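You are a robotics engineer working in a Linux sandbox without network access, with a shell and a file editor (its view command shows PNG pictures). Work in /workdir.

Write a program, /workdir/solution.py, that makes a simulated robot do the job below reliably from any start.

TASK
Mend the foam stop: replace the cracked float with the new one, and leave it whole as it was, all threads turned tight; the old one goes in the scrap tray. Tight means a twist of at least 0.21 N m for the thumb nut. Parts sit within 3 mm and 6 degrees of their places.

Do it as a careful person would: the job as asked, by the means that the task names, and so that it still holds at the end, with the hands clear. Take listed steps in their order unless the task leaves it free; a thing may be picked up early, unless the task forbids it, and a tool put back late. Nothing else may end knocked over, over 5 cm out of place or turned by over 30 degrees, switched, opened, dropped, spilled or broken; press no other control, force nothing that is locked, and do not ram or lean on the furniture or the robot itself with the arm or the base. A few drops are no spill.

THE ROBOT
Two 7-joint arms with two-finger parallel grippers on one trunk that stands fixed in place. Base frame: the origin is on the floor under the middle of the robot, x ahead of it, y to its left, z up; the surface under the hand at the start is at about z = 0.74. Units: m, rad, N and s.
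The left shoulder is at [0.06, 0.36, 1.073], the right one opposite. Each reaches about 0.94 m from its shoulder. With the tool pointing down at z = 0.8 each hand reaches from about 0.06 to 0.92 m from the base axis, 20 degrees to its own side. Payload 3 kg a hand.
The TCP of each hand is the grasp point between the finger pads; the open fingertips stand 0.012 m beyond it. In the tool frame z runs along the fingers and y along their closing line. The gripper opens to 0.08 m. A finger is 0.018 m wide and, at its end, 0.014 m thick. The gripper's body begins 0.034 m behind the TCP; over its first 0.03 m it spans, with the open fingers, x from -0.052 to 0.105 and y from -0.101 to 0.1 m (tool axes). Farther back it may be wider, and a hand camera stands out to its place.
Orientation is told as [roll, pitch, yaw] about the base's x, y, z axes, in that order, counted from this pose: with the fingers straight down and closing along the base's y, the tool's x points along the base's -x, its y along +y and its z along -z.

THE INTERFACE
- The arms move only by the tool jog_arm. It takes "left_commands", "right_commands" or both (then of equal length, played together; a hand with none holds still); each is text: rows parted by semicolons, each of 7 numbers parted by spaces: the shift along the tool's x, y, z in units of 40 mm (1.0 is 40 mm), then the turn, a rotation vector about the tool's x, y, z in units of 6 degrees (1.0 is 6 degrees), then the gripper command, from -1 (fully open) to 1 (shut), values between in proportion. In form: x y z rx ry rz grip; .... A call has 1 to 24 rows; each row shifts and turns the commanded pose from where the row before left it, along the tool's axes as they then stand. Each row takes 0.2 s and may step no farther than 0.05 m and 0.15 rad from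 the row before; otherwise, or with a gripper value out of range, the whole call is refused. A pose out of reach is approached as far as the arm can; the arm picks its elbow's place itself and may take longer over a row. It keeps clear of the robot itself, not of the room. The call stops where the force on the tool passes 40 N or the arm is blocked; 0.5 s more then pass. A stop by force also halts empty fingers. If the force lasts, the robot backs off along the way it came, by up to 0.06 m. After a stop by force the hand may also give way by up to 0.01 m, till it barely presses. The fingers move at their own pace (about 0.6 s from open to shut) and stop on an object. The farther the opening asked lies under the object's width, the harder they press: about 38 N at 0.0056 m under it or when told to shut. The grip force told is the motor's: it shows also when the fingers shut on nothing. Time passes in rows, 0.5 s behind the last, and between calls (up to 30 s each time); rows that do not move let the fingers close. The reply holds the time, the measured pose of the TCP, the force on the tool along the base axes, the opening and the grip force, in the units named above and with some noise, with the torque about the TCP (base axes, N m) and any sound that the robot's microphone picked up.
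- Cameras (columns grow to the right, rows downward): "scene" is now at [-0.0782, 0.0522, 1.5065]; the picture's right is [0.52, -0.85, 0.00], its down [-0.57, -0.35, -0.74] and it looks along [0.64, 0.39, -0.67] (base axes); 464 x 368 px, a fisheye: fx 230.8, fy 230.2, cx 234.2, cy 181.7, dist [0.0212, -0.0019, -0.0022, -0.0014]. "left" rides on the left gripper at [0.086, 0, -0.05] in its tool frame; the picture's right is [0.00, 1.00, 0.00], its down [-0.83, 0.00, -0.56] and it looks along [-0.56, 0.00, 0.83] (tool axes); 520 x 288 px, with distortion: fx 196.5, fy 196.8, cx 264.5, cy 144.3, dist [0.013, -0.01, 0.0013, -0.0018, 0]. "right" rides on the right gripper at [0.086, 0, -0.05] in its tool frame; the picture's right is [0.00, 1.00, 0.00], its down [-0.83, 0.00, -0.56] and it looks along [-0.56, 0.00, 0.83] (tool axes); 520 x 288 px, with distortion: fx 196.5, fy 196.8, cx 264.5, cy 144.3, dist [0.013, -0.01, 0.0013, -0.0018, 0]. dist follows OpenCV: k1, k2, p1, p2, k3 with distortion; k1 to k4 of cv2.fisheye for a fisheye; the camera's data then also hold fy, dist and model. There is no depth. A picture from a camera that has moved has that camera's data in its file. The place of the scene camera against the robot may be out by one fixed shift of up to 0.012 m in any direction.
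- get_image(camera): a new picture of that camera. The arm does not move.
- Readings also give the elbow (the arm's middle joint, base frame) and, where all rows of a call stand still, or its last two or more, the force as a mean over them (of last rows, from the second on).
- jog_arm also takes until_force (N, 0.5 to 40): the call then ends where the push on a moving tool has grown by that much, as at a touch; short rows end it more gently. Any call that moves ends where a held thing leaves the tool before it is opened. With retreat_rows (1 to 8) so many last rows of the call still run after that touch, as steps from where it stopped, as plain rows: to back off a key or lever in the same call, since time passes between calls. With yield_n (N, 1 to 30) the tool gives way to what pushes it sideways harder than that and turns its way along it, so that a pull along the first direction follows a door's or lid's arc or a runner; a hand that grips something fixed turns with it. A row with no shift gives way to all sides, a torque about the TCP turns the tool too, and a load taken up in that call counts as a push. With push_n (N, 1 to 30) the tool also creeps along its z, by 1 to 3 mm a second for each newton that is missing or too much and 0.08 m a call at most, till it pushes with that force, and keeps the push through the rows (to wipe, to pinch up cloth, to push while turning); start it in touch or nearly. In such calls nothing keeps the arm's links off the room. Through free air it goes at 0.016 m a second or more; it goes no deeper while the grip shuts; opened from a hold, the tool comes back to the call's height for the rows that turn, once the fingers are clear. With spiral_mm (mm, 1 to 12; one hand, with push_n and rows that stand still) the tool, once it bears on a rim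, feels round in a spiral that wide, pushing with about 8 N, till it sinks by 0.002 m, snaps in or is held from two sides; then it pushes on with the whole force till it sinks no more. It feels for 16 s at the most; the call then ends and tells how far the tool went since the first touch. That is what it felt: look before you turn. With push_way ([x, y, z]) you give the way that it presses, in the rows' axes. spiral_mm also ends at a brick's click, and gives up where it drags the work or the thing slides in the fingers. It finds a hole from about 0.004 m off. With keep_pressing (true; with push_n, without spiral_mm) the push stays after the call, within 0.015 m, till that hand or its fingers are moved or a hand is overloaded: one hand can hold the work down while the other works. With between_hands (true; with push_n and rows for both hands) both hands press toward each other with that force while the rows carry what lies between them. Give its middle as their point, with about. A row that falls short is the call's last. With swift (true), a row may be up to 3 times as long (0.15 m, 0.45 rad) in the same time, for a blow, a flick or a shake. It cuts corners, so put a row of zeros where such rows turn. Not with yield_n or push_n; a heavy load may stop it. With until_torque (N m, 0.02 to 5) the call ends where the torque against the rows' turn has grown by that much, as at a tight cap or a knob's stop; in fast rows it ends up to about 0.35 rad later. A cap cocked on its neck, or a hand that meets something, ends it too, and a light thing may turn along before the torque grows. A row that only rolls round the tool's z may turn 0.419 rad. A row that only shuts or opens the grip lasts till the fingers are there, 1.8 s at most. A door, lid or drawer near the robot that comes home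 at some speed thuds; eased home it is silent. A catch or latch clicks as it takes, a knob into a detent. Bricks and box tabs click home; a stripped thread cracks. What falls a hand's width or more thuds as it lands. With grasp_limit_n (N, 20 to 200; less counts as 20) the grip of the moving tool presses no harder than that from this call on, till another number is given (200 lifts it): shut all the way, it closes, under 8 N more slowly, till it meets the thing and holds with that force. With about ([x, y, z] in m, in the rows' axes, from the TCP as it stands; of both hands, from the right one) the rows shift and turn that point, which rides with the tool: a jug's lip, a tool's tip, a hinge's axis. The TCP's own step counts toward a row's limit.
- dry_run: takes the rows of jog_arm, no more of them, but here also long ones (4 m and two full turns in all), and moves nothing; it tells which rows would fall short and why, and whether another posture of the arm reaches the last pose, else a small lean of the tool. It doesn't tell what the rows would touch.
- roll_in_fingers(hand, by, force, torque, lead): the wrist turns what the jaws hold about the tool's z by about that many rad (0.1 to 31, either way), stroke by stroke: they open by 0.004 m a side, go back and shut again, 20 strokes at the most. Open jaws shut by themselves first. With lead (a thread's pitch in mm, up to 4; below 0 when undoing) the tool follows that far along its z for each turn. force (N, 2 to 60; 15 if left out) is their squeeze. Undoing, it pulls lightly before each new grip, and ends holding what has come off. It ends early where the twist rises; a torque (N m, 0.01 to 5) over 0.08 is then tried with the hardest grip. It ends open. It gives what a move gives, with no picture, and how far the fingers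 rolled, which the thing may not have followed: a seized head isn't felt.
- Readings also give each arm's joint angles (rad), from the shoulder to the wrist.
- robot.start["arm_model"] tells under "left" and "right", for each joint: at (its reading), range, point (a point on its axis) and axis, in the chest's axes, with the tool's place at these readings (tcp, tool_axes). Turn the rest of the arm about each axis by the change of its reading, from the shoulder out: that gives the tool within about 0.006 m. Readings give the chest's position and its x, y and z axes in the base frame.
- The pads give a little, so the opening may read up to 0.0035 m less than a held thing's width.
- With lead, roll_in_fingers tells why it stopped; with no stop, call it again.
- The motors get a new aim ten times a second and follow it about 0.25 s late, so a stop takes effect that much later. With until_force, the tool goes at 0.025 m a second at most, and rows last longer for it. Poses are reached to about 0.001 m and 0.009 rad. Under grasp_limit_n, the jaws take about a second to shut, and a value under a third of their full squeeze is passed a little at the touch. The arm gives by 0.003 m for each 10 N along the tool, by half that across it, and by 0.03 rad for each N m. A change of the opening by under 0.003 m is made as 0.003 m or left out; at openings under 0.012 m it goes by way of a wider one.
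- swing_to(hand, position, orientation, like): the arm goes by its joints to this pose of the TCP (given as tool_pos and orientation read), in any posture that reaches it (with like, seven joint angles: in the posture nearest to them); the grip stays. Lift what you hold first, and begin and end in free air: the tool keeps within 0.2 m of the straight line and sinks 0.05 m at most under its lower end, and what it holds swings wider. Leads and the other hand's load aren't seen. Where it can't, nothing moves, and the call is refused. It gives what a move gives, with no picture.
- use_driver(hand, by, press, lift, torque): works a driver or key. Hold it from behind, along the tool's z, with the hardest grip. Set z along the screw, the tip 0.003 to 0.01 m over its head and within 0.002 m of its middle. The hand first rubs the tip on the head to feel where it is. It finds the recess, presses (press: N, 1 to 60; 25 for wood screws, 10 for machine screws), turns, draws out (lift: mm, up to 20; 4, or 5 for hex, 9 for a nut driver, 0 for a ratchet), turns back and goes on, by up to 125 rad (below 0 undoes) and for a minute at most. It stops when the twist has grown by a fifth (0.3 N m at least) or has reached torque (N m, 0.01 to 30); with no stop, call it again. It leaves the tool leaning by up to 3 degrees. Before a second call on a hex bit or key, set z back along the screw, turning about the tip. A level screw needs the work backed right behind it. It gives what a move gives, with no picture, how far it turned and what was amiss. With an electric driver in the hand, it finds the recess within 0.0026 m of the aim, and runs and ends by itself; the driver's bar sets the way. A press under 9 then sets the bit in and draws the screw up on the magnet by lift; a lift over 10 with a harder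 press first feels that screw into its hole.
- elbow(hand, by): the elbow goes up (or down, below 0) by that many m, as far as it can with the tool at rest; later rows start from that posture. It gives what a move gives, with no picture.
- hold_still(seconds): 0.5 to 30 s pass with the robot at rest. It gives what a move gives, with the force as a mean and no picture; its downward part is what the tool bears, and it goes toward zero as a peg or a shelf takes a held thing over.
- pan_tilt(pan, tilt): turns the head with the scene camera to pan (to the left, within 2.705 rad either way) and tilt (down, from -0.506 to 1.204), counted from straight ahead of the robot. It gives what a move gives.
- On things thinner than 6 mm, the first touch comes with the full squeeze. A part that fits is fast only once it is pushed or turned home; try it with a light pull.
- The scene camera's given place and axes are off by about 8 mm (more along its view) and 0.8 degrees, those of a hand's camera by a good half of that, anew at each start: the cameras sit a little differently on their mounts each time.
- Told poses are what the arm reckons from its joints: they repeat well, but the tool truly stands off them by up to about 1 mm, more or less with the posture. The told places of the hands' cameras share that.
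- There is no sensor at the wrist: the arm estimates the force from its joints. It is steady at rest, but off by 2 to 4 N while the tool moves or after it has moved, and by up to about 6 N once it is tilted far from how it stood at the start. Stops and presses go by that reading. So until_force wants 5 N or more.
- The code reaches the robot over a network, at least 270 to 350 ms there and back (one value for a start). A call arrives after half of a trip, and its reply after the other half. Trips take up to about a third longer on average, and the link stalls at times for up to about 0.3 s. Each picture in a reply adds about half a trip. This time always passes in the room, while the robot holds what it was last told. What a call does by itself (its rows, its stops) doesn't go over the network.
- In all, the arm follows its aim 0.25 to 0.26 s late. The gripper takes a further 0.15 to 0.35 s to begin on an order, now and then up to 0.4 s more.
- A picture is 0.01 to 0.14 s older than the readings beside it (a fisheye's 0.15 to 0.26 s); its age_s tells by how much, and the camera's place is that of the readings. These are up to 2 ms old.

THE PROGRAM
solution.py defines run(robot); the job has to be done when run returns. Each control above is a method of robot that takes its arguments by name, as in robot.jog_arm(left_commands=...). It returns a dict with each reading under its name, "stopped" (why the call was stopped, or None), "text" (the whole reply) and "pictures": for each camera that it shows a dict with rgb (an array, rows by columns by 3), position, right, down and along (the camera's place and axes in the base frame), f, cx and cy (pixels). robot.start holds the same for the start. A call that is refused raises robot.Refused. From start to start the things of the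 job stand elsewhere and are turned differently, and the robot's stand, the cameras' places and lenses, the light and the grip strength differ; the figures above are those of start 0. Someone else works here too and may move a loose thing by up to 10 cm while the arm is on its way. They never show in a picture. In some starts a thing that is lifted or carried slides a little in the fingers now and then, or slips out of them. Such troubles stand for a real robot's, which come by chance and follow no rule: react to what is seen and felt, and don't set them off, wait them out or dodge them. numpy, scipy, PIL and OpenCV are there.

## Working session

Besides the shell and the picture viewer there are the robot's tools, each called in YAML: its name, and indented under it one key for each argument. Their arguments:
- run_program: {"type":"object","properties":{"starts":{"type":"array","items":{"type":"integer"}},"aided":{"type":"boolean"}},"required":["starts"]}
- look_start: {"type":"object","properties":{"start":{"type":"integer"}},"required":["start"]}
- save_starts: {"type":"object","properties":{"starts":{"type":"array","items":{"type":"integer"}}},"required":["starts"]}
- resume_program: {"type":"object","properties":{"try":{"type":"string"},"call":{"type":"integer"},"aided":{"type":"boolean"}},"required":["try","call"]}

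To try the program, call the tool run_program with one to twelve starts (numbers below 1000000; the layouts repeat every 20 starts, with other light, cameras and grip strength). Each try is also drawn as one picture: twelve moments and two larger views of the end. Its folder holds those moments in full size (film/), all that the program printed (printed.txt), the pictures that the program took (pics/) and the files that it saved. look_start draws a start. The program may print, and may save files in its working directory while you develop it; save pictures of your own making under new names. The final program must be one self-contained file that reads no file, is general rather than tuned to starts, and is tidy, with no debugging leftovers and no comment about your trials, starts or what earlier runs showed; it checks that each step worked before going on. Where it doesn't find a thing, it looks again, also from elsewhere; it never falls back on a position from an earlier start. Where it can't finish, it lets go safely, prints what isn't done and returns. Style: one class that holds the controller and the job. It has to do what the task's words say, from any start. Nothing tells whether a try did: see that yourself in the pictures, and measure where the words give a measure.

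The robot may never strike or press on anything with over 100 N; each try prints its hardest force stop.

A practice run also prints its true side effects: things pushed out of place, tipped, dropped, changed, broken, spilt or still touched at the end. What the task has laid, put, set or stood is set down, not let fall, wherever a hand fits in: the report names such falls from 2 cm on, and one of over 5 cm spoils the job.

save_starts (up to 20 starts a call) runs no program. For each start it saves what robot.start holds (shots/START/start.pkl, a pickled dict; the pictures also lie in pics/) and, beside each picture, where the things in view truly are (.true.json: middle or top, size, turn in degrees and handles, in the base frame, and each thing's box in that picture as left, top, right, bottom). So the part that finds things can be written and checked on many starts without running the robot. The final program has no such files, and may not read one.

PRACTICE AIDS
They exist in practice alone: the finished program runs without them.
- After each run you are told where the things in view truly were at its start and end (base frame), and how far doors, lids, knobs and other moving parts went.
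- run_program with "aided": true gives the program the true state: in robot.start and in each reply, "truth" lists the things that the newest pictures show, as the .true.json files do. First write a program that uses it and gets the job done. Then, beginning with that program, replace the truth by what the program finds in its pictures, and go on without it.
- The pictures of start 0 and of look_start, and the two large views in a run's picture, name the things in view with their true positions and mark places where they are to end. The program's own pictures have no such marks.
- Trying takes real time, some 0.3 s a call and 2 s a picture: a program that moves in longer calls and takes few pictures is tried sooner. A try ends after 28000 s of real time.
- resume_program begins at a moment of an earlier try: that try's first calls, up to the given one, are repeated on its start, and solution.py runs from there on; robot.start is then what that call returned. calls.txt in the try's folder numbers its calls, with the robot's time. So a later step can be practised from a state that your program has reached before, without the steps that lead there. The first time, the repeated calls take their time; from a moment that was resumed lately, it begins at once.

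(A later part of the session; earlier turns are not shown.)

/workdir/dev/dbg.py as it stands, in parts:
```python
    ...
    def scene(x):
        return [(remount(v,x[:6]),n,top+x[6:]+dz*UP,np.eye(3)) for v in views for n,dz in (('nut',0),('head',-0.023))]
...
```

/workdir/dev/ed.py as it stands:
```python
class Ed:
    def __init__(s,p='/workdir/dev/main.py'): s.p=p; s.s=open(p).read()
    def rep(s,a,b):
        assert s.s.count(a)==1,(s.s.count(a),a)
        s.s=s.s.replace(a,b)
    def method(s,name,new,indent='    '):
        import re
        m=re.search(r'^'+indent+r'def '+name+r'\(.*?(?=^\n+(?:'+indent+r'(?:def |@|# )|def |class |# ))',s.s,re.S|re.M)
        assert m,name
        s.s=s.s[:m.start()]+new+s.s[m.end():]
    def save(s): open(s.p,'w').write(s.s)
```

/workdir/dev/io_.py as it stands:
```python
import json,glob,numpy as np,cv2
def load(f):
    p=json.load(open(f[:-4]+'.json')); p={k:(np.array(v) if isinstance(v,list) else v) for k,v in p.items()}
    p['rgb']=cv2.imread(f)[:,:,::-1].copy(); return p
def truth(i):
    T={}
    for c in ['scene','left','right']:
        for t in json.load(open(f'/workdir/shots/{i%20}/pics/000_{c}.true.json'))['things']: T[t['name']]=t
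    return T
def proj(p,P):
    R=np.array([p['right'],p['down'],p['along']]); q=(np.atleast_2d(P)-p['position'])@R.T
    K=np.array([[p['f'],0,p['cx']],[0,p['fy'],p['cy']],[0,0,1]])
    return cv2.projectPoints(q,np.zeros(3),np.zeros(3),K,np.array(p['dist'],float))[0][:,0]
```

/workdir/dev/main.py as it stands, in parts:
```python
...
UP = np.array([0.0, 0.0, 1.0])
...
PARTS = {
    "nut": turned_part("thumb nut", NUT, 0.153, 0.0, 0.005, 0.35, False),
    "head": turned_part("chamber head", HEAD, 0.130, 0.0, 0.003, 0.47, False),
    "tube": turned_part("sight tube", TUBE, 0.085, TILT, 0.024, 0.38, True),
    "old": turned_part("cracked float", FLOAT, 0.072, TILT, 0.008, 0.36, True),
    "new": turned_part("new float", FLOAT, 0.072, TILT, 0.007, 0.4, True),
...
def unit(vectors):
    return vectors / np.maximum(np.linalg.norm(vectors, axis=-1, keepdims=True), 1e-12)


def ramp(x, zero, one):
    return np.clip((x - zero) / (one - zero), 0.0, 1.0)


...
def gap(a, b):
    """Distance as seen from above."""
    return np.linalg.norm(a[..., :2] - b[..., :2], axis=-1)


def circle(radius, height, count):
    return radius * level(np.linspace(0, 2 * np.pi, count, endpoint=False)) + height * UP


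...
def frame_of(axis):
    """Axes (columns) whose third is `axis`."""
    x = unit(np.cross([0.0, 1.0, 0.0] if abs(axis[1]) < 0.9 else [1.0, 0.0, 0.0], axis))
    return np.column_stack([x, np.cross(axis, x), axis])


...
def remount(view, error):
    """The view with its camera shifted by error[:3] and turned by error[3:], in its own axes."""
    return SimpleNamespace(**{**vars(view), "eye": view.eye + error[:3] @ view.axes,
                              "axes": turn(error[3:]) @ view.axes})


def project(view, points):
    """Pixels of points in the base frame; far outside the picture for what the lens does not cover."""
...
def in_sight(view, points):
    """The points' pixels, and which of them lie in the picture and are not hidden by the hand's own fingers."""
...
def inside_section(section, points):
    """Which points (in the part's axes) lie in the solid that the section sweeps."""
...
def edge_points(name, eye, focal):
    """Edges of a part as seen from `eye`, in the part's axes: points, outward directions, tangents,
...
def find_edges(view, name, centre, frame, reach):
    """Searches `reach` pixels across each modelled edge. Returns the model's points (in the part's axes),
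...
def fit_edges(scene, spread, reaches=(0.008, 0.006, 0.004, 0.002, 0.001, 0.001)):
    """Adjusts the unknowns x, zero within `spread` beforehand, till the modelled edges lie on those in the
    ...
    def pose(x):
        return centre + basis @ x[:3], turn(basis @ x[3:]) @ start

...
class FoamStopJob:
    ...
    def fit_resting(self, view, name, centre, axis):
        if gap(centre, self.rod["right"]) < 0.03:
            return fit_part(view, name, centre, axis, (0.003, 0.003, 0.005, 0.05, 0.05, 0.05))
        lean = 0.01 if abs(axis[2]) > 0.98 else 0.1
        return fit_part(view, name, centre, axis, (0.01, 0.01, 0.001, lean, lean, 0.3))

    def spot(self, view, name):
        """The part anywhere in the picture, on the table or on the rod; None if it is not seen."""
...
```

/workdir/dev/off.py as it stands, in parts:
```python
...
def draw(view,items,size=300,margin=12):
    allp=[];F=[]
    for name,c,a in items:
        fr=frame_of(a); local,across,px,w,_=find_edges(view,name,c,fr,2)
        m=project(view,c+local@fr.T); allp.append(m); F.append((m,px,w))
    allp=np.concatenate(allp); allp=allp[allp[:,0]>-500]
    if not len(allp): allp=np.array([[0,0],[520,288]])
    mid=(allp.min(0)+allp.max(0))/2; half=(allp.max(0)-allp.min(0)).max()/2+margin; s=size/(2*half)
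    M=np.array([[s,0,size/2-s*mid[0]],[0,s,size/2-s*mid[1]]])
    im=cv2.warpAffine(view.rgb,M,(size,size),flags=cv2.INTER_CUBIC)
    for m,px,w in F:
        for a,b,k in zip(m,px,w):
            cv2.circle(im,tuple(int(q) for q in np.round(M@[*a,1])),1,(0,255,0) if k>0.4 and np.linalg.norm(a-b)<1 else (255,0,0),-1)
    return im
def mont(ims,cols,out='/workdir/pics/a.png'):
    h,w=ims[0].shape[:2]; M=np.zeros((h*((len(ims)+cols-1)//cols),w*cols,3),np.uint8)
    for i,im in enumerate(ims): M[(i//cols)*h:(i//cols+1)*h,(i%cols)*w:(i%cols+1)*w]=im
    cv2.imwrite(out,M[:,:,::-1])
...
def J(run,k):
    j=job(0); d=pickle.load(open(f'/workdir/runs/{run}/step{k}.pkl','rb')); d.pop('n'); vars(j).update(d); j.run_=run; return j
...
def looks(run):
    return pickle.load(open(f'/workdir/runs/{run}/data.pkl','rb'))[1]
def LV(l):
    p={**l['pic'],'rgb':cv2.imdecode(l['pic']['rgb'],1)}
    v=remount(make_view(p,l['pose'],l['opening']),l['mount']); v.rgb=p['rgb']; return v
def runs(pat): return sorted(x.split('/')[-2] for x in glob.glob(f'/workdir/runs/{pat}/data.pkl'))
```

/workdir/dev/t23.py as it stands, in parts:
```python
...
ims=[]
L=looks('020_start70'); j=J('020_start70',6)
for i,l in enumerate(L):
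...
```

View /workdir/pics/a.png

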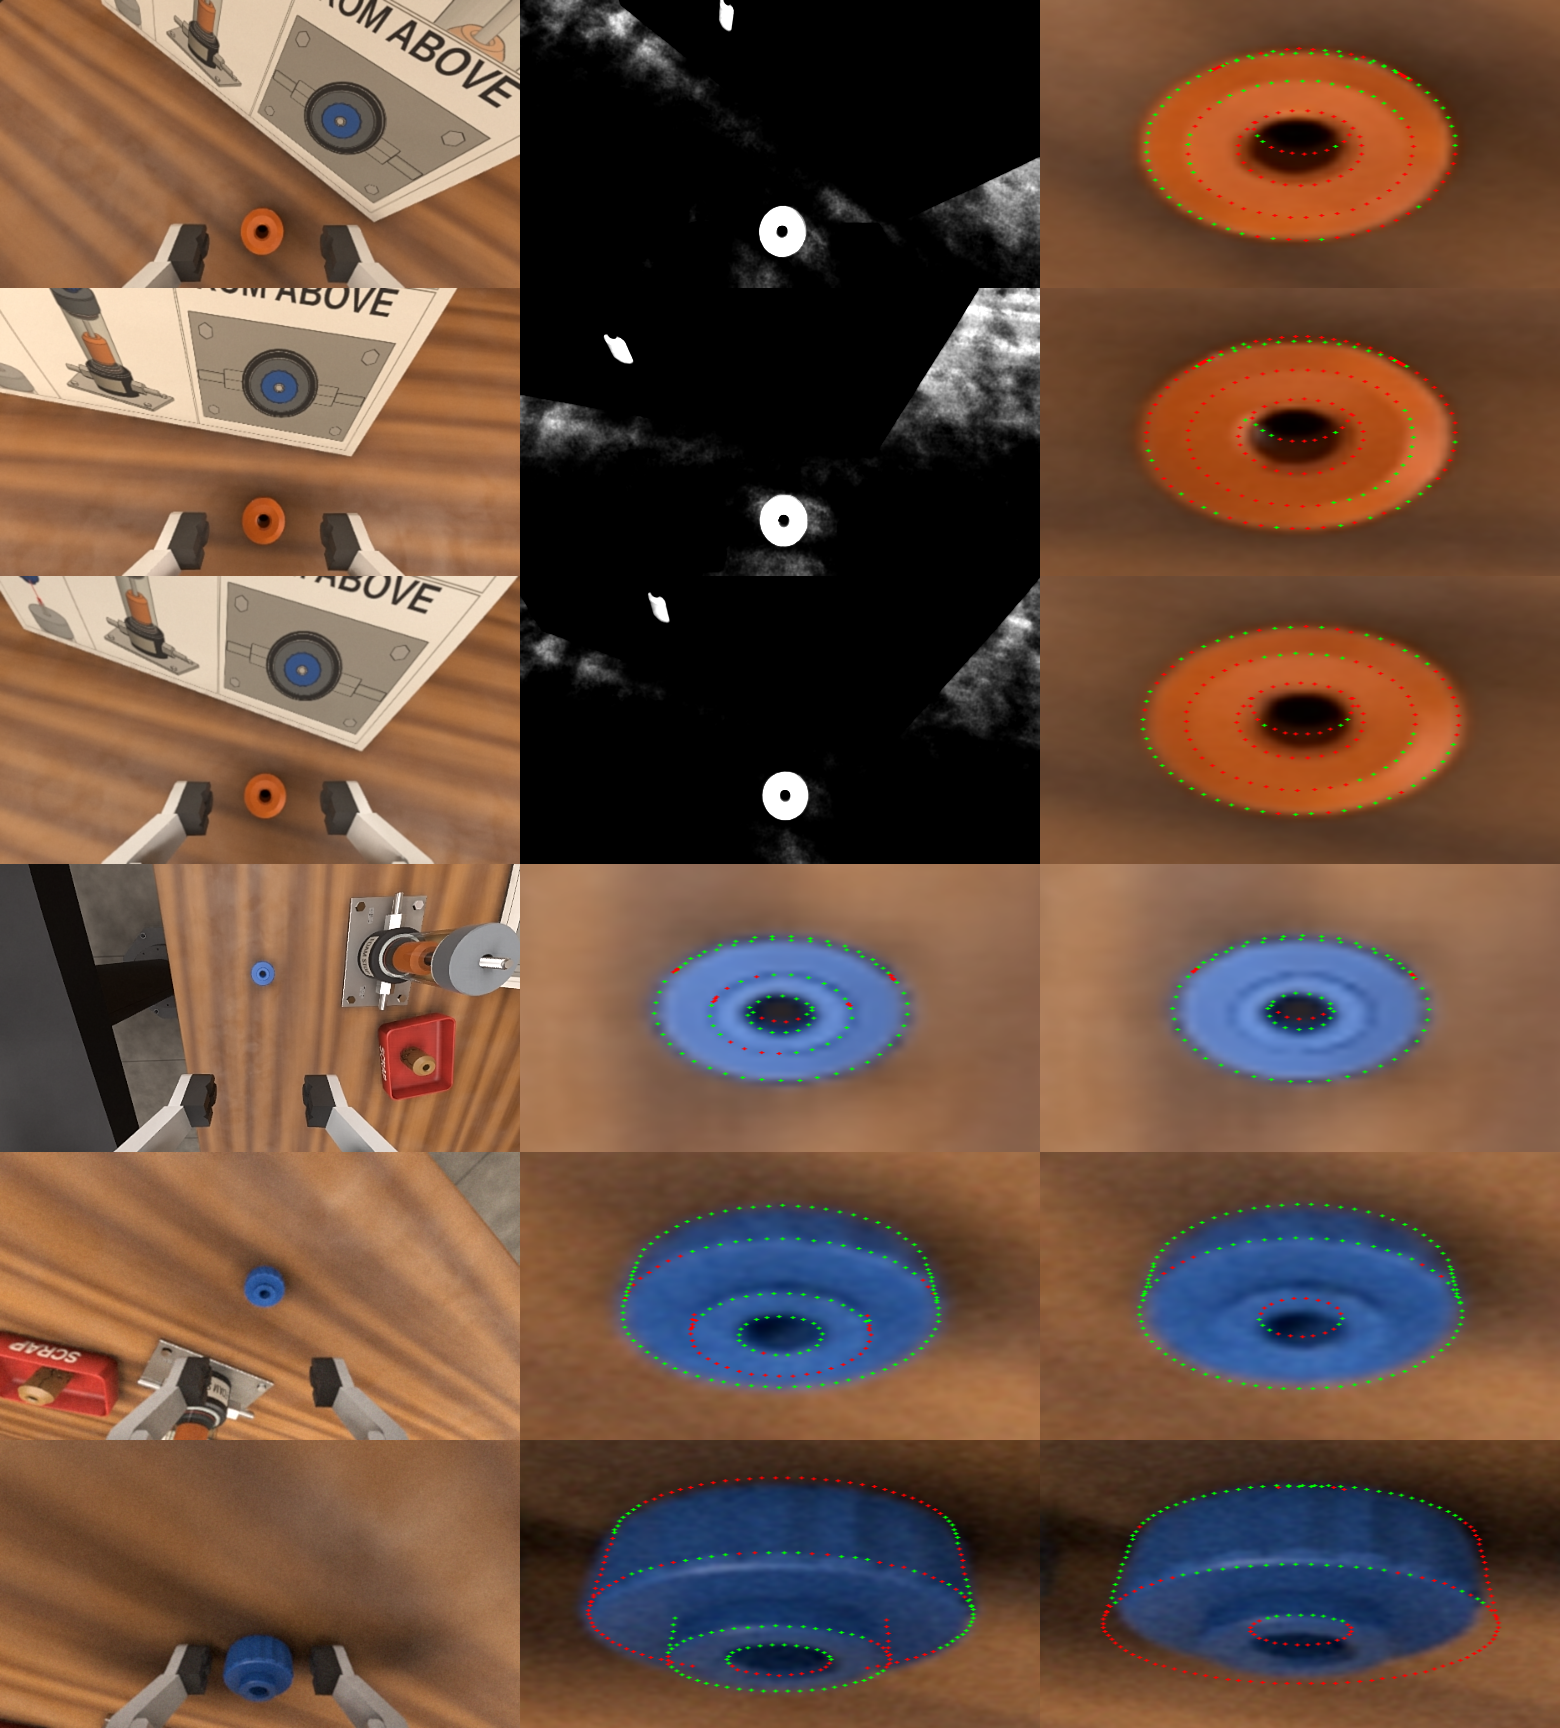

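```bash
cd /workdir/dev; cat > t24.py <<'E'
# residuals by edge class at fitted poses
from off import *
import collections
R=collections.defaultdict(list)
for run in runs('019_*')+runs('016_*')[::2]+['020_start70']:
    L=looks(run); j=J(run,2)
    for i,l in enumerate(L):
        if l['step']<2 or l['held']: continue
        v=None
        for name in PARTS:
            t=l['truth'].get(name)
            if not t or t['tilt']>3 or name=='tube': continue
            c=np.array(t['centre'])
            if gap(c,j.rod['right'])<0.01 or np.linalg.norm(c-l['pose'][:3])>0.2: continue
            v=v or LV(l)
            if not in_sight(v,c[None]+PARTS[name].half*UP)[1][0]: continue
            f=j.fit_resting(v,name,c+(j.table-0.74)*UP,UP)
            if gap(f.centre,c)>0.003: continue
            fr=frame_of(f.axis); local,across,px,w,ln=find_edges(v,name,f.centre,fr,3)
            _,_,_,outline=edge_points(name,(v.eye-f.centre)@fr,v.focal[0])
            p,seen=in_sight(v,f.centre+local@fr.T); miss=np.sum((px-p)*across,axis=1); scale=v.focal[0]/np.linalg.norm(c-v.eye)/1000
            rr=np.round(1000*np.hypot(local[:,0],local[:,1]),1); hh=np.round(1000*local[:,2],1)
            corners={(round(1000*a,1),round(1000*b,1)) for a,b in PARTS[name].sections[0]}
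            k='grip' if scale>1.7 else 'near' if scale>0.95 else 'far'
            for r_,h_,o,m,ww,s in zip(rr,hh,outline,miss,w/ln,seen):
                if s: R[name,k,(r_,h_) if (r_,h_) in corners else (0,0),bool(o)].append((m,ww,scale))
for k in sorted(R):
    A=np.array(R[k]); 
    if len(A)<100: continue
    g=A[A[:,1]>0.5]
    if len(g)<10: print(k,len(A),'w',A[:,1].mean().round(2)); continue
    print(k[0],k[1],tuple(float(x) for x in k[2]),'outline' if k[3] else 'inner',len(A),'w %.2f'%A[:,1].mean(),'scale %.1f'%A[:,2].mean(),'miss px',np.percentile(g[:,0],[10,25,50,75,90]).round(2))
E
time python t24.py
```

```text
head far (0.0, 0.0) outline 120 w 0.76 scale 0.8 miss px [-1.06 -0.67 -0.43 -0.11  0.1 ]
head far (4.3, 13.0) inner 145 w 1.00 scale 0.8 miss px [-0.33 -0.18 -0.02  0.16  0.28]
head far (26.5, 13.0) inner 266 w 1.00 scale 0.8 miss px [-0.45 -0.3  -0.09  0.08  0.29]
head far (26.5, 13.0) outline 359 w 0.91 scale 0.8 miss px [-0.56 -0.36 -0.16  0.01  0.14]
head far (26.6, -3.2) outline 267 w 0.57 scale 0.8 miss px [-2.1  -1.12 -0.13  0.1   0.34]
head grip (0.0, 0.0) outline 252 w 0.61 scale 1.9 miss px [-0.36 -0.19 -0.04  0.08  0.2 ]
head grip (4.3, 13.0) inner 252 w 0.97 scale 1.9 miss px [-0.83 -0.03  0.64  1.04  1.87]
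head grip (18.0, -13.0) outline 299 w 0.66 scale 1.9 miss px [-1.28 -0.42  0.36  1.06  1.95]
head grip (26.5, 13.0) inner 524 w 0.78 scale 1.9 miss px [-0.4  -0.24 -0.05  0.29  0.7 ]
head grip (26.5, 13.0) outline 664 w 0.94 scale 1.9 miss px [-0.78 -0.48 -0.13  0.05  0.28]
head grip (26.6, -3.2) outline 480 w 0.66 scale 1.9 miss px [-0.57 -0.43 -0.25 -0.08  0.15]
head near (0.0, 0.0) outline 439 w 0.86 scale 1.2 miss px [-1.32 -0.7  -0.16  0.09  0.33]
head near (4.3, 13.0) inner 480 w 1.00 scale 1.2 miss px [-0.79 -0.44 -0.19  0.04  0.32]
head near (26.5, 13.0) inner 924 w 0.98 scale 1.2 miss px [-0.96 -0.32  0.02  0.25  0.42]
head near (26.5, 13.0) outline 1336 w 0.97 scale 1.2 miss px [-0.48 -0.3  -0.1   0.04  0.2 ]
head near (26.6, -3.2) outline 915 w 0.61 scale 1.2 miss px [-0.47 -0.26 -0.08  0.04  0.24]
new far (0.0, 0.0) outline 469 w 0.68 scale 0.9 miss px [-0.21 -0.08  0.04  0.15  0.28]
new far (6.6, -19.0) inner 118 w 0.98 scale 0.9 miss px [-1.56  0.16  1.17  1.48  1.83]
new far (6.6, 19.0) inner 420 w 0.92 scale 0.9 miss px [0.52 1.61 2.07 2.27 2.39]
new far (12.0, 19.0) inner 645 w 0.64 scale 0.9 miss px [-0.36 -0.2  -0.07  0.06  0.57]
new far (17.0, -13.8) outline 296 w 0.70 scale 0.9 miss px [-0.54 -0.36 -0.2  -0.07  0.04]
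new far (17.0, 13.8) inner 314 w 0.99 scale 0.9 miss px [-0.03  0.06  0.25  0.51  0.8 ]
new far (17.0, 13.8) outline 553 w 0.84 scale 0.9 miss px [-0.11 -0.02  0.05  0.15  0.28]
new grip (0.0, 0.0) outline 240 w 0.99 scale 1.9 miss px [-0.29 -0.17 -0.04  0.06  0.15]
new grip (6.6, -19.0) inner 195 w 0.51 scale 1.9 miss px [-2.21 -1.2   0.05  1.62  2.45]
new grip (6.6, 19.0) inner 395 w 0.85 scale 1.9 miss px [-0.16 -0.04  0.04  0.15  0.28]
new grip (12.0, 19.0) inner 644 w 0.87 scale 1.9 miss px [-0.35 -0.27 -0.13 -0.04  0.02]
new grip (17.0, 13.8) outline 809 w 0.93 scale 1.9 miss px [-0.25 -0.1  -0.01  0.09  0.23]
new near (0.0, 0.0) outline 402 w 0.65 scale 1.1 miss px [-0.17 -0.05  0.02  0.08  0.15]
new near (6.6, -19.0) inner 279 w 0.83 scale 1.0 miss px [-2.04 -0.84  1.04  1.81  2.23]
new near (6.6, 19.0) inner 577 w 0.76 scale 1.1 miss px [1.74 2.25 2.48 2.58 2.67]
new near (12.0, 19.0) inner 954 w 0.57 scale 1.1 miss px [-0.3  -0.17 -0.06  0.03  0.18]
new near (17.0, -13.8) outline 209 w 0.65 scale 1.1 miss px [-0.49 -0.26 -0.08  0.01  0.08]
new near (17.0, 13.8) inner 209 w 0.99 scale 1.1 miss px [-0.02  0.07  0.21  0.4   0.6 ]
new near (17.0, 13.8) outline 1100 w 0.71 scale 1.1 miss px [-0.14 -0.05  0.02  0.1   0.25]
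nut far (0.0, 0.0) outline 274 w 0.91 scale 0.8 miss px [-0.55  0.06  0.29  0.51  0.64]
nut far (4.2, 10.0) inner 368 w 0.96 scale 0.8 miss px [-0.11  0.05  0.23  0.37  0.5 ]
nut far (16.4, -3.7) outline 470 w 0.91 scale 0.8 miss px [-0.3  -0.1   0.05  0.25  0.42]
nut far (16.4, 10.0) inner 475 w 0.95 scale 0.8 miss px [-0.36 -0.2   0.05  0.39  1.09]
nut far (16.4, 10.0) outline 571 w 0.94 scale 0.8 miss px [-0.27 -0.09  0.02  0.17  0.31]
nut grip (0.0, 0.0) outline 184 w 0.93 scale 2.1 miss px [0.26 0.55 0.8  1.21 1.69]
nut grip (4.2, 10.0) inner 209 w 0.99 scale 2.1 miss px [-0.6  -0.31 -0.01  0.28  0.53]
nut grip (16.4, -3.7) outline 304 w 1.00 scale 2.1 miss px [-0.49 -0.22 -0.03  0.2   0.43]
nut grip (16.4, 10.0) inner 296 w 0.68 scale 2.1 miss px [-2.04 -0.16  0.42  1.44  2.2 ]
nut grip (16.4, 10.0) outline 392 w 0.88 scale 2.1 miss px [-1.01 -0.74 -0.35 -0.04  0.14]
nut near (0.0, 0.0) outline 362 w 1.00 scale 1.2 miss px [0.09 0.3  0.52 0.76 0.96]
nut near (4.2, 10.0) inner 442 w 1.00 scale 1.2 miss px [-0.27 -0.01  0.19  0.39  0.52]
nut near (16.4, -3.7) outline 596 w 0.93 scale 1.2 miss px [-0.27 -0.03  0.12  0.3   0.44]
nut near (16.4, 10.0) inner 596 w 0.87 scale 1.2 miss px [-0.86 -0.55 -0.09  0.64  1.52]
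nut near (16.4, 10.0) outline 788 w 1.00 scale 1.2 miss px [-0.31 -0.13  0.04  0.24  0.39]
old far (12.0, 19.0) inner 106 w 0.79 scale 0.9 miss px [-0.23 -0.09 -0.01  0.07  1.25]
old near (0.0, 0.0) outline 232 w 0.86 scale 1.1 miss px [-0.81 -0.43 -0.29 -0.12 -0.  ]
old near (6.6, -19.0) inner 104 w 0.74 scale 1.0 miss px [-2.11 -1.21  0.83  1.57  2.11]
old near (6.6, 19.0) inner 306 w 0.85 scale 1.1 miss px [0.19 0.75 2.03 2.46 2.6 ]
old near (12.0, 19.0) inner 492 w 0.51 scale 1.1 miss px [-0.31 -0.16 -0.05  0.06  0.5 ]
old near (17.0, -13.8) outline 170 w 0.64 scale 1.1 miss px [-1.18 -0.46 -0.2   0.01  0.11]
old near (17.0, 13.8) inner 170 w 0.97 scale 1.1 miss px [-0.29 -0.13 -0.01  0.08  0.21]
old near (17.0, 13.8) outline 502 w 0.93 scale 1.1 miss px [-0.39 -0.29 -0.14 -0.03  0.06]
real	0m6.065s
user	0m5.810s
sys	0m0.400s
```

```bash
cd /workdir/dev; cp main.py main_020.py; cat > e1.py <<'E'
from ed import Ed
e=Ed()
e.rep('''FLOAT = [[(6.6, -19), (12, -19), (17, -13.8), (17, 13.8), (12, 19), (6.6, 19)]]''',
'''FLOAT = [[(4.4, -16.8), (6.6, -19), (12, -19), (17, -13.8), (17, 13.8), (12, 19), (6.6, 19), (4.4, 16.8)]]''')
e.save()
E
python e1.py; python t24.py | grep -E '^(new|old)'
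cat > t25.py <<'E'
# list the looks that show a part not upright
from off import *
import collections
C=collections.Counter()
for run in runs('01[6-9]_*')+runs('020_*'):
    L=looks(run); seen=set()
    for i,l in enumerate(L):
        for name in PARTS:
            t=l['truth'].get(name)
            if not t or t['tilt']<10 or (l['held'] and l['held']['name']==name): continue
            k=(name,round(t['tilt']),tuple(np.round(t['centre'],2)))
            if k not in seen and t['centre'][2]>0.7: seen.add(k); print(run,i,l['n'],name,t['tilt'],t['yaw'],np.round(t['centre'],4),t.get('size'))
E
python t25.py
```

```text
new far (0.0, 0.0) outline 469 w 0.68 scale 0.9 miss px [-0.21 -0.08  0.06  0.17  0.3 ]
new far (4.4, 16.8) inner 295 w 1.00 scale 0.9 miss px [-0.64 -0.51 -0.25  0.01  0.26]
new far (6.6, 19.0) inner 420 w 0.92 scale 0.9 miss px [0.25 1.44 2.06 2.24 2.35]
new far (12.0, 19.0) inner 645 w 0.64 scale 0.9 miss px [-0.35 -0.21 -0.09  0.03  0.59]
new far (17.0, -13.8) outline 296 w 0.69 scale 0.9 miss px [-0.48 -0.33 -0.16 -0.06  0.03]
new far (17.0, 13.8) inner 314 w 0.99 scale 0.9 miss px [-0.01  0.12  0.3   0.58  0.84]
new far (17.0, 13.8) outline 553 w 0.84 scale 0.9 miss px [-0.16 -0.07  0.02  0.1   0.25]
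new grip (0.0, 0.0) outline 240 w 1.00 scale 1.9 miss px [-0.31 -0.15 -0.03  0.08  0.2 ]
new grip (4.4, -16.8) inner 125 w 0.42 scale 1.9 miss px [-1.59 -1.36 -1.01 -0.51  0.1 ]
new grip (4.4, 16.8) inner 290 w 0.99 scale 1.9 miss px [-2.22 -1.93 -1.47 -1.15 -0.89]
new grip (6.6, 19.0) inner 395 w 0.85 scale 1.9 miss px [-0.15 -0.03  0.04  0.18  0.3 ]
new grip (12.0, 19.0) inner 644 w 0.87 scale 1.9 miss px [-0.35 -0.27 -0.13 -0.04  0.02]
new grip (17.0, 13.8) outline 811 w 0.93 scale 1.9 miss px [-0.26 -0.1  -0.01  0.07  0.21]
new near (0.0, 0.0) outline 402 w 0.64 scale 1.1 miss px [-0.14 -0.04  0.03  0.1   0.18]
new near (4.4, -16.8) inner 191 w 0.83 scale 1.0 miss px [-1.63 -1.06 -0.67 -0.25 -0.07]
new near (4.4, 16.8) inner 426 w 1.00 scale 1.1 miss px [-0.86 -0.67 -0.4  -0.17 -0.  ]
new near (6.6, 19.0) inner 577 w 0.74 scale 1.1 miss px [1.88 2.24 2.46 2.56 2.65]
new near (12.0, 19.0) inner 954 w 0.57 scale 1.1 miss px [-0.3  -0.17 -0.06  0.03  0.17]
new near (17.0, -13.8) outline 208 w 0.65 scale 1.1 miss px [-0.41 -0.22 -0.09  0.01  0.1 ]
new near (17.0, 13.8) inner 208 w 1.00 scale 1.1 miss px [-0.02  0.08  0.24  0.43  0.63]
new near (17.0, 13.8) outline 1101 w 0.71 scale 1.1 miss px [-0.16 -0.07  0.01  0.09  0.25]
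old far (12.0, 19.0) inner 106 w 0.79 scale 0.9 miss px [-0.23 -0.08 -0.01  0.07  1.23]
old near (0.0, 0.0) outline 232 w 0.86 scale 1.1 miss px [-0.77 -0.42 -0.28 -0.1   0.01]
old near (4.4, 16.8) inner 222 w 1.00 scale 1.1 miss px [-1.09 -0.74 -0.52 -0.25 -0.11]
old near (6.6, 19.0) inner 306 w 0.85 scale 1.1 miss px [0.15 0.66 2.01 2.46 2.59]
old near (12.0, 19.0) inner 492 w 0.51 scale 1.1 miss px [-0.3  -0.16 -0.05  0.07  0.48]
old near (17.0, -13.8) outline 170 w 0.64 scale 1.1 miss px [-1.17 -0.46 -0.2   0.02  0.1 ]
old near (17.0, 13.8) inner 170 w 0.97 scale 1.1 miss px [-0.26 -0.13 -0.    0.1   0.25]
old near (17.0, 13.8) outline 502 w 0.93 scale 1.1 miss px [-0.41 -0.29 -0.13 -0.02  0.08]
016_start43 33 144 new 90 73.0 [ 0.536 -0.028  0.757] [0.034, 0.034, 0.038]
016_start43 37 162 new 180 56.0 [ 0.55  -0.061  0.759] [0.034, 0.034, 0.038]
016_start43 43 183 new 180 114.0 [ 0.626 -0.1    0.812] [0.034, 0.034, 0.038]
019_start61 21 125 old 54 -133.0 [ 0.493 -0.025  0.821] [0.034, 0.034, 0.038]
019_start62 41 190 tube 180 -81.0 [ 0.451 -0.031  0.78 ] [0.051, 0.051, 0.08]
019_start62 47 211 tube 180 -44.0 [0.624 0.    0.825] [0.051, 0.051, 0.08]
019_start63 13 68 nut 180 176.0 [ 0.56  -0.222  0.75 ] [0.033, 0.033, 0.02]
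019_start65 31 151 new 90 -2.0 [0.538 0.4   0.757] [0.034, 0.034, 0.038]
019_start65 58 246 head 180 54.0 [ 0.398 -0.234  0.753] [0.054, 0.054, 0.026]
020_start66 32 158 new 90 -155.0 [ 0.452 -0.178  0.757] [0.034, 0.034, 0.038]
020_start66 33 164 new 90 -179.0 [ 0.359 -0.197  0.757] [0.034, 0.034, 0.038]
020_start66 78 378 new 180 -142.0 [0.525 0.149 0.812] [0.034, 0.034, 0.038]
020_start66 82 402 tube 90 -137.0 [ 0.39  -0.062  0.766] [0.051, 0.051, 0.08]
020_start66 89 426 tube 90 -136.0 [ 0.389 -0.064  0.765] [0.051, 0.051, 0.08]
020_start66 93 440 tube 90 -139.0 [0.56  0.456 0.765] [0.051, 0.051, 0.08]
020_start66 105 474 new 179 -128.0 [0.524 0.151 0.812] [0.034, 0.034, 0.038]
020_start66 121 514 new 180 -116.0 [0.526 0.15  0.812] [0.034, 0.034, 0.038]
020_start66 183 677 tube 167 -173.0 [0.498 0.434 0.785] [0.051, 0.051, 0.08]
020_start67 33 152 new 90 173.0 [0.522 0.438 0.757] [0.034, 0.034, 0.038]
020_start67 50 210 new 90 -176.0 [0.566 0.392 0.757] [0.034, 0.034, 0.038]
020_start67 72 305 new 180 -157.0 [0.623 0.317 0.759] [0.034, 0.034, 0.038]
020_start67 76 323 new 180 -180.0 [0.565 0.197 0.759] [0.034, 0.034, 0.038]
020_start67 82 346 new 180 29.0 [0.625 0.099 0.812] [0.034, 0.034, 0.038]
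020_start67 86 372 tube 90 -176.0 [ 0.495 -0.062  0.766] [0.051, 0.051, 0.08]
020_start67 90 397 tube 90 -176.0 [ 0.497 -0.06   0.765] [0.051, 0.051, 0.08]
020_start67 95 412 tube 90 -167.0 [ 0.435 -0.049  0.765] [0.051, 0.051, 0.08]
020_start67 108 459 tube 90 -176.0 [ 0.561 -0.069  0.765] [0.051, 0.051, 0.08]
020_start67 123 505 tube 90 0.0 [ 0.657 -0.051  0.766] [0.051, 0.051, 0.08]
020_start67 142 580 tube 90 0.0 [ 0.661 -0.051  0.765] [0.051, 0.051, 0.08]
020_start67 146 593 tube 90 -20.0 [ 0.541 -0.132  0.765] [0.051, 0.051, 0.08]
020_start67 152 611 tube 90 -17.0 [ 0.541 -0.111  0.765] [0.051, 0.051, 0.08]
020_start67 155 625 tube 90 -16.0 [ 0.553 -0.066  0.766] [0.051, 0.051, 0.08]
020_start67 158 635 tube 90 -16.0 [ 0.552 -0.066  0.765] [0.051, 0.051, 0.08]
020_start67 162 648 new 179 29.0 [0.625 0.099 0.812] [0.034, 0.034, 0.038]
020_start67 165 654 new 180 25.0 [0.626 0.1   0.812] [0.034, 0.034, 0.038]
020_start67 169 666 new 179 26.0 [0.626 0.1   0.812] [0.034, 0.034, 0.038]
020_start68 34 167 new 90 20.0 [ 0.562 -0.177  0.757] [0.034, 0.034, 0.038]
020_start68 62 262 new 180 -126.0 [0.625 0.1   0.812] [0.034, 0.034, 0.038]
020_start68 82 360 nut 180 152.0 [0.456 0.081 0.75 ] [0.033, 0.033, 0.02]
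020_start68 88 382 nut 180 158.0 [0.625 0.1   0.893] [0.033, 0.033, 0.02]
020_start68 95 565 nut 180 -77.0 [0.625 0.101 0.955] [0.033, 0.033, 0.02]
020_start69 34 158 new 90 -170.0 [ 0.657 -0.259  0.757] [0.034, 0.034, 0.038]
020_start69 65 267 tube 90 -166.0 [ 0.621 -0.045  0.766] [0.051, 0.051, 0.08]
020_start69 68 278 tube 90 -166.0 [ 0.623 -0.044  0.765] [0.051, 0.051, 0.08]
020_start69 97 364 tube 172 138.0 [0.527 0.155 0.828] [0.051, 0.051, 0.08]
020_start69 106 405 tube 180 138.0 [0.525 0.15  0.825] [0.051, 0.051, 0.08]
020_start70 180 735 tube 90 -137.0 [0.39  0.163 0.766] [0.051, 0.051, 0.08]
020_start70 182 748 tube 90 -137.0 [0.39  0.165 0.765] [0.051, 0.051, 0.08]
020_start70 271 1039 tube 180 55.0 [0.384 0.203 0.78 ] [0.051, 0.051, 0.08]
020_start71 33 159 new 90 162.0 [0.433 0.136 0.757] [0.034, 0.034, 0.038]
020_start71 62 318 new 90 72.0 [0.371 0.118 0.757] [0.034, 0.034, 0.038]
020_start71 80 371 new 180 -33.0 [0.384 0.115 0.759] [0.034, 0.034, 0.038]
020_start71 86 392 new 180 -32.0 [0.576 0.1   0.812] [0.034, 0.034, 0.038]
020_start71 90 416 tube 90 -133.0 [ 0.5   -0.085  0.766] [0.051, 0.051, 0.08]
020_start71 93 430 tube 90 -133.0 [ 0.498 -0.087  0.765] [0.051, 0.051, 0.08]
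020_start71 97 446 new 179 -32.0 [0.576 0.099 0.812] [0.034, 0.034, 0.038]
020_start71 98 448 new 180 -28.0 [0.575 0.099 0.812] [0.034, 0.034, 0.038]
020_start71 122 544 nut 78 25.0 [0.414 0.036 0.795] [0.033, 0.033, 0.02]
020_start71 129 567 nut 92 41.0 [ 0.455 -0.052  0.756] [0.033, 0.033, 0.02]
020_start71 135 585 nut 180 77.0 [0.416 0.055 0.75 ] [0.033, 0.033, 0.02]
020_start71 142 607 nut 180 77.0 [0.414 0.057 0.75 ] [0.033, 0.033, 0.02]
020_start71 160 663 nut 180 55.0 [0.418 0.053 0.75 ] [0.033, 0.033, 0.02]
020_start71 180 725 nut 180 35.0 [ 0.456 -0.048  0.75 ] [0.033, 0.033, 0.02]
```

```bash
cd /workdir/dev; cat > e2.py <<'E'
from ed import Ed
e=Ed()
e.rep('(4.4, -16.8), (6.6, -19)','(4.8, -17.2), (6.6, -19)'); e.rep('(6.6, 19), (4.4, 16.8)','(6.6, 19), (4.8, 17.2)')
e.save()
E
python e2.py
cat > t26.py <<'E'
from off import *
ims=[]
for run,names in (('016_start44',['nut','head']),('016_start49',['nut','head']),('019_start60',['nut','head'])):
    L=looks(run); j=J(run,2)
    for name in names:
        for i,l in enumerate(L):
            t=l['truth'].get(name)
            if l['step']<2 or l['held'] or not t or t['tilt']>3: continue
            c=np.array(t['centre'])
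            if gap(c,j.rod['right'])<0.01 or np.linalg.norm(c-l['pose'][:3])>0.03: continue
            v=LV(l); f=j.fit_resting(v,name,c+(j.table-0.74)*UP,UP); ims.append(draw(v,[(name,f.centre,f.axis)],500)); print(run,name,f.score); break
mont(ims,3)
E
python t26.py
```

```text
016_start44 nut 0.6742015439641517
016_start44 head 0.6600123020354199
016_start49 nut 0.5995706653999279
016_start49 head 0.6047897862732008
```

View /workdir/pics/a.png

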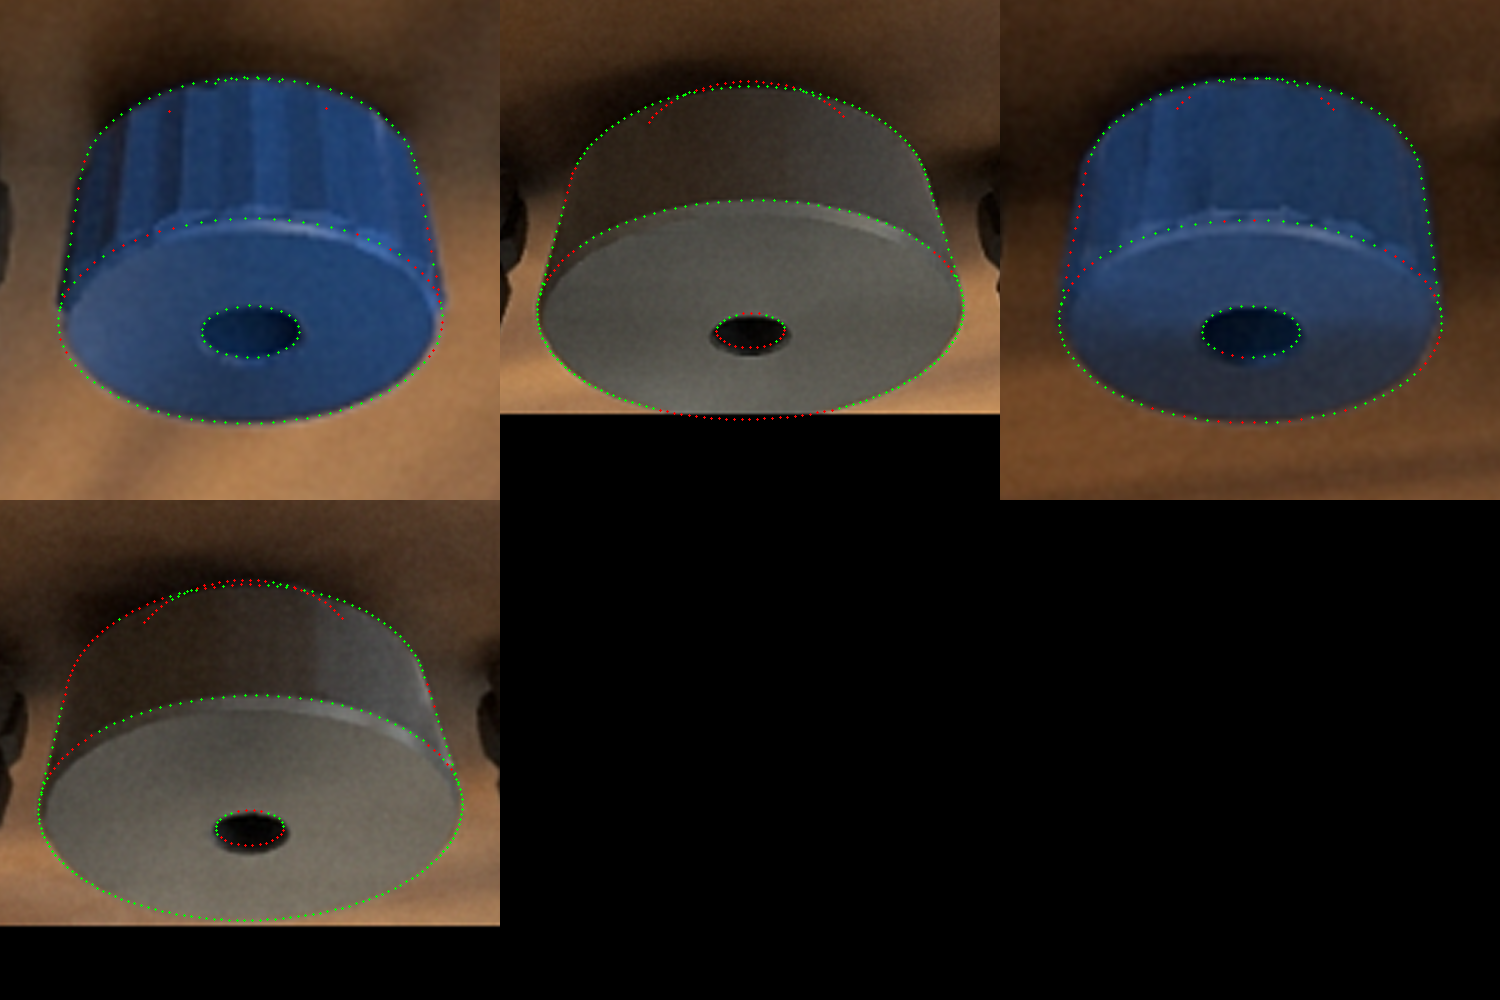

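```bash
cd /workdir/dev; cat > e3.py <<'E'
from ed import Ed
e=Ed()
e.rep('''    """Edges of a part as seen from `eye`, in the part's axes: points, outward directions, tangents,
    and which of them lie on its outline."""''','''    """Edges of a part as seen from `eye`, in the part's axes: points, outward directions, the steps from
    point to point, and which of them lie on its outline."""''')
e.rep('''edges.append([line, 0 * line + face, 0 * line + unit(along), np.ones(count, bool)])''','''edges.append([line, 0 * line + face, 0 * line + along / count, np.ones(count, bool)])''')
e.rep('''                edges.append([a[keep] for a in (ring, sum(faces), np.cross(UP, radial), (facing == 1) & (r > 0.008))])''',
'''                steps = np.cross(UP, radial) * 2 * np.pi * r / len(ring)
                edges.append([a[keep] for a in (ring, sum(faces), steps, (facing == 1) & (r > 0.008))])''')
e.rep('''    points, outward, tangents, outline = (np.concatenate(column) for column in zip(*edges))
    if not opaque:
        return points, outward, tangents, outline
    steps = np.geomspace(0.0008, 0.05, 14)[:, None, None] * unit(eye - points)
    lifted = points + 0.0002 * unit(outward)
    free = ~inside_section(kind.sections[0], lifted + steps).any(axis=0)
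    outline &= ~inside_section(kind.sections[0], lifted - steps).any(axis=0)
    return points[free], outward[free], tangents[free], outline[free]
''','''    points, outward, steps, outline = (np.concatenate(column) for column in zip(*edges))
    if not opaque:
        return points, outward, steps, outline
    sight = np.geomspace(0.0008, 0.05, 14)[:, None, None] * unit(eye - points)
    lifted = points + 0.0002 * unit(outward)
    free = ~inside_section(kind.sections[0], lifted + sight).any(axis=0)
    outline &= ~inside_section(kind.sections[0], lifted - sight).any(axis=0)
    return points[free], outward[free], steps[free], outline[free]
''')
e.rep('''    """Searches `reach` pixels across each modelled edge. Returns the model's points (in the part's axes),
    the directions of search, the pixels found, and weights that average 1 if every edge shows clearly."""
    local, outward, tangent, outline = edge_points(name, (view.eye - centre) @ frame, view.focal[0])''',
'''    """Searches `reach` pixels across each modelled edge. Gives for each of the model's points (in the part's axes)
    the direction of search, the pixel found, how clear the edge is there, and the length that it stands for."""
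    local, outward, steps, outline = edge_points(name, (view.eye - centre) @ frame, view.focal[0])''')
e.rep('''    strokes = project(view, points + 1e-4 * tangent @ frame.T) - pixels
    length = np.linalg.norm(strokes, axis=1) + 1e-6
''','''    strokes = 10 * (project(view, points + 0.1 * steps @ frame.T) - pixels)
''')
e.rep('''    weight = ramp(top, 1.5, 5.0) * ramp(gate[row, best], 0.1, 0.5) * peak[row, best] * seen
    length = np.minimum(length / np.mean(length), 2)
    return local, across, pixels + shift[:, None] * across, weight * length, length
''','''    return SimpleNamespace(
        local=local, across=across, pixels=pixels + shift[:, None] * across, outline=outline,
        clear=ramp(top, 1.5, 5.0) * ramp(gate[row, best], 0.1, 0.5) * peak[row, best] * seen,
        length=np.clip(np.linalg.norm(strokes, axis=1), 1e-3, 5))
''')
e.method('fit_edges','''def fit_edges(scene, spread, reaches=(0.008, 0.006, 0.004, 0.002, 0.001, 0.001)):
    """Adjusts the unknowns x, zero within `spread` beforehand, till the modelled edges lie on those in the
    pictures. scene(x) lists (view, name, centre, frame). Returns x, the share of the edges that is matched all
    round, and the evidence for x: the length of the edges matched, less a part of the rest."""
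    x = np.zeros(len(spread))
    scale = np.mean([view.focal[0] / np.linalg.norm(centre - view.eye) for view, _, centre, _ in scene(x)])
    for reach in np.clip(np.round(scale * np.array(reaches)), 2, 30):
        if any(np.linalg.norm(centre - view.eye) < 0.045 for view, _, centre, _ in scene(x)):
            return x, 0.0, 0.0
        found = [find_edges(*item, reach) for item in scene(x)]
        across, outline, clear, length = (np.concatenate([getattr(edges, field) for edges in found])
                                          for field in ("across", "outline", "clear", "length"))
        weight = clear * length / length.mean()
        if weight.mean() < 0.1:
            return x, 0.0, 0.0

        def misses(values):
            return np.sum(across * np.vstack([project(view, centre + edges.local @ frame.T) - edges.pixels
                                              for (view, _, centre, frame), edges in zip(scene(values), found)]), axis=1)

        miss = misses(x)
        slopes = np.column_stack([(misses(x + step) - miss) / 0.01 for step in np.diag(0.01 * spread)])
        move = np.zeros(len(x))
        for width in reach * np.array([0.6, 0.4, 0.3, 0.3]):
            weighted = slopes.T * weight / (1 + ((miss + slopes @ move) / width) ** 2) ** 2
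            move = -np.linalg.solve(weighted @ slopes + 4 * np.eye(len(x)), weighted @ miss + 4 * x / spread)
        x = x + move * spread
    matched = clear * np.exp(-0.5 * ((miss + slopes @ move) / np.hypot(TOL[0], TOL[1] * scale)) ** 2)
    sides = np.maximum(circle(1, 0, 8)[:, :2] @ across.T, 0) ** 8 * length * np.where(outline, 1, TOL[2])
    shares = sides @ matched / (sides.sum(axis=1) + 1e-9)
    return x, np.sort(shares)[:7].mean(), length @ (matched - np.where(outline, TOL[3], TOL[4])) / scale
''',indent='')
e.rep('''    x, score = fit_edges(lambda x: [(view, name, *pose(x))], np.array(spread))
    centre, frame = pose(x)
    return SimpleNamespace(centre=centre, axis=frame[:, 2], score=score)''','''    x, score, evidence = fit_edges(lambda x: [(view, name, *pose(x))], np.array(spread))
    centre, frame = pose(x)
    return SimpleNamespace(centre=centre, axis=frame[:, 2], score=score, evidence=evidence)''')
e.rep('''            x, score = fit_edges(lambda x: [(remount(view, x[:6]), "nut", top + x[6:], np.eye(3)) for view in views],
                                 np.array([0.004] * 3 + [0.007] * 3 + [0.01, 0.01, 0.003]),
                                 (0.018, 0.012, 0.008, 0.005, 0.003, 0.002, 0.001, 0.001))''','''            x, score, _ = fit_edges(lambda x: [(remount(v, x[:6]), "nut", top + x[6:], np.eye(3)) for v in views],
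                                    np.array([0.004] * 3 + [0.007] * 3 + [0.01, 0.01, 0.003]),
                                    (0.018, 0.012, 0.008, 0.005, 0.003, 0.002, 0.001, 0.001))''')
e.rep("CELL = 0.003\n","TOL = [0.6, 0.0004, 0.4, 0.5, 0.3]\nCELL = 0.003\n")
e.save()
E
python e3.py
python - <<'E'
import re
s=open('/workdir/dev/off.py').read()
s=s.replace("local,across,px,w,_=find_edges(view,name,c,fr,2)","E=find_edges(view,name,c,fr,2); local,px,w=E.local,E.pixels,E.clear")
open('/workdir/dev/off.py','w').write(s)
E
cat > t27.py <<'E'
# collect candidate fits with per-point data, all poses
from off import *
part=int(sys.argv[1]); out=[]
def detail(v,name,f):
    fr=frame_of(f.axis)
    if np.linalg.norm(v.eye-f.centre)<0.045: return None
    E=find_edges(v,name,f.centre,fr,2); p,seen=in_sight(v,f.centre+E.local@fr.T)
    return dict(ang=np.arctan2(E.across[:,1],E.across[:,0]).astype('f2'),outline=E.outline,bore=np.hypot(*E.local[:,:2].T)<0.008,seen=seen,length=E.length.astype('f2'),clear=E.clear.astype('f2'),miss=np.sum((p-E.pixels)*E.across,axis=1).astype('f2'),scale=v.focal[0]/np.linalg.norm(v.eye-f.centre))
for run in (runs('019_*')+runs('016_*')+runs('020_*'))[part::2]:
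    L=looks(run); js={}; cnt={}
    for i,l in enumerate(L):
        if l['step']<2 or l['held']: continue
        v=None
        for name in PARTS:
            t=l['truth'].get(name)
            if not t: continue
            c=np.array(t['centre']); odd=t['tilt']>10 and not (PARTS[name].reversible and t['tilt']>170)
            near=gap(c,l['pose'])<0.04
            key=(name,tuple(np.round(c,2)),round(t['tilt']/45),round(l['pose'][2],2),near)
            cnt[key]=cnt.get(key,0)+1
            if cnt[key]>(2 if near else 1): continue
            if not (near or (odd and i%2==0) or i%7==0): continue
            if l['step'] not in js: js[l['step']]=J(run,l['step'])
            j=js[l['step']]; v=v or LV(l)
            onrod=gap(c,j.rod['right'])<0.01
            if onrod and near and l['step'] not in {'new':[6],'tube':[7],'head':[8],'nut':[9,10],'old':[5]}[name]: continue
            j.parts={n:SimpleNamespace(centre=np.array(l['truth'][n]['centre']),axis=UP) if n in l['truth'] and n!=name else None for n in PARTS}
            log=[]; fr=j.fit_resting
            j.fit_resting=lambda *a:(log.append(fr(*a)),log[-1])[1]
            j.spot(v,name); del j.fit_resting
            vis=bool(in_sight(v,c+circle(PARTS[name].radius,0,8))[1].all())
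            fits=[dict(c=f.centre,a=f.axis,s=f.score,e=f.evidence,d=detail(v,name,f)) for f in log if f.score>0.2]
            out.append(dict(run=run,i=i,name=name,t=t,vis=vis,near=near,dist=np.linalg.norm(c-v.eye),onrod=onrod,fits=fits,foot=j.rod['right']))
    pickle.dump(out,open(f'/workdir/dev/cand{part}.pkl','wb'))
E
(time python t27.py 0) 2>&1 | tail -4 & (time python t27.py 1) 2>&1 | tail -4; wait
```

```text
real	2m17.934s
user	2m16.470s
sys	0m0.302s

real	2m40.939s
user	2m39.617s
sys	0m0.464s
```

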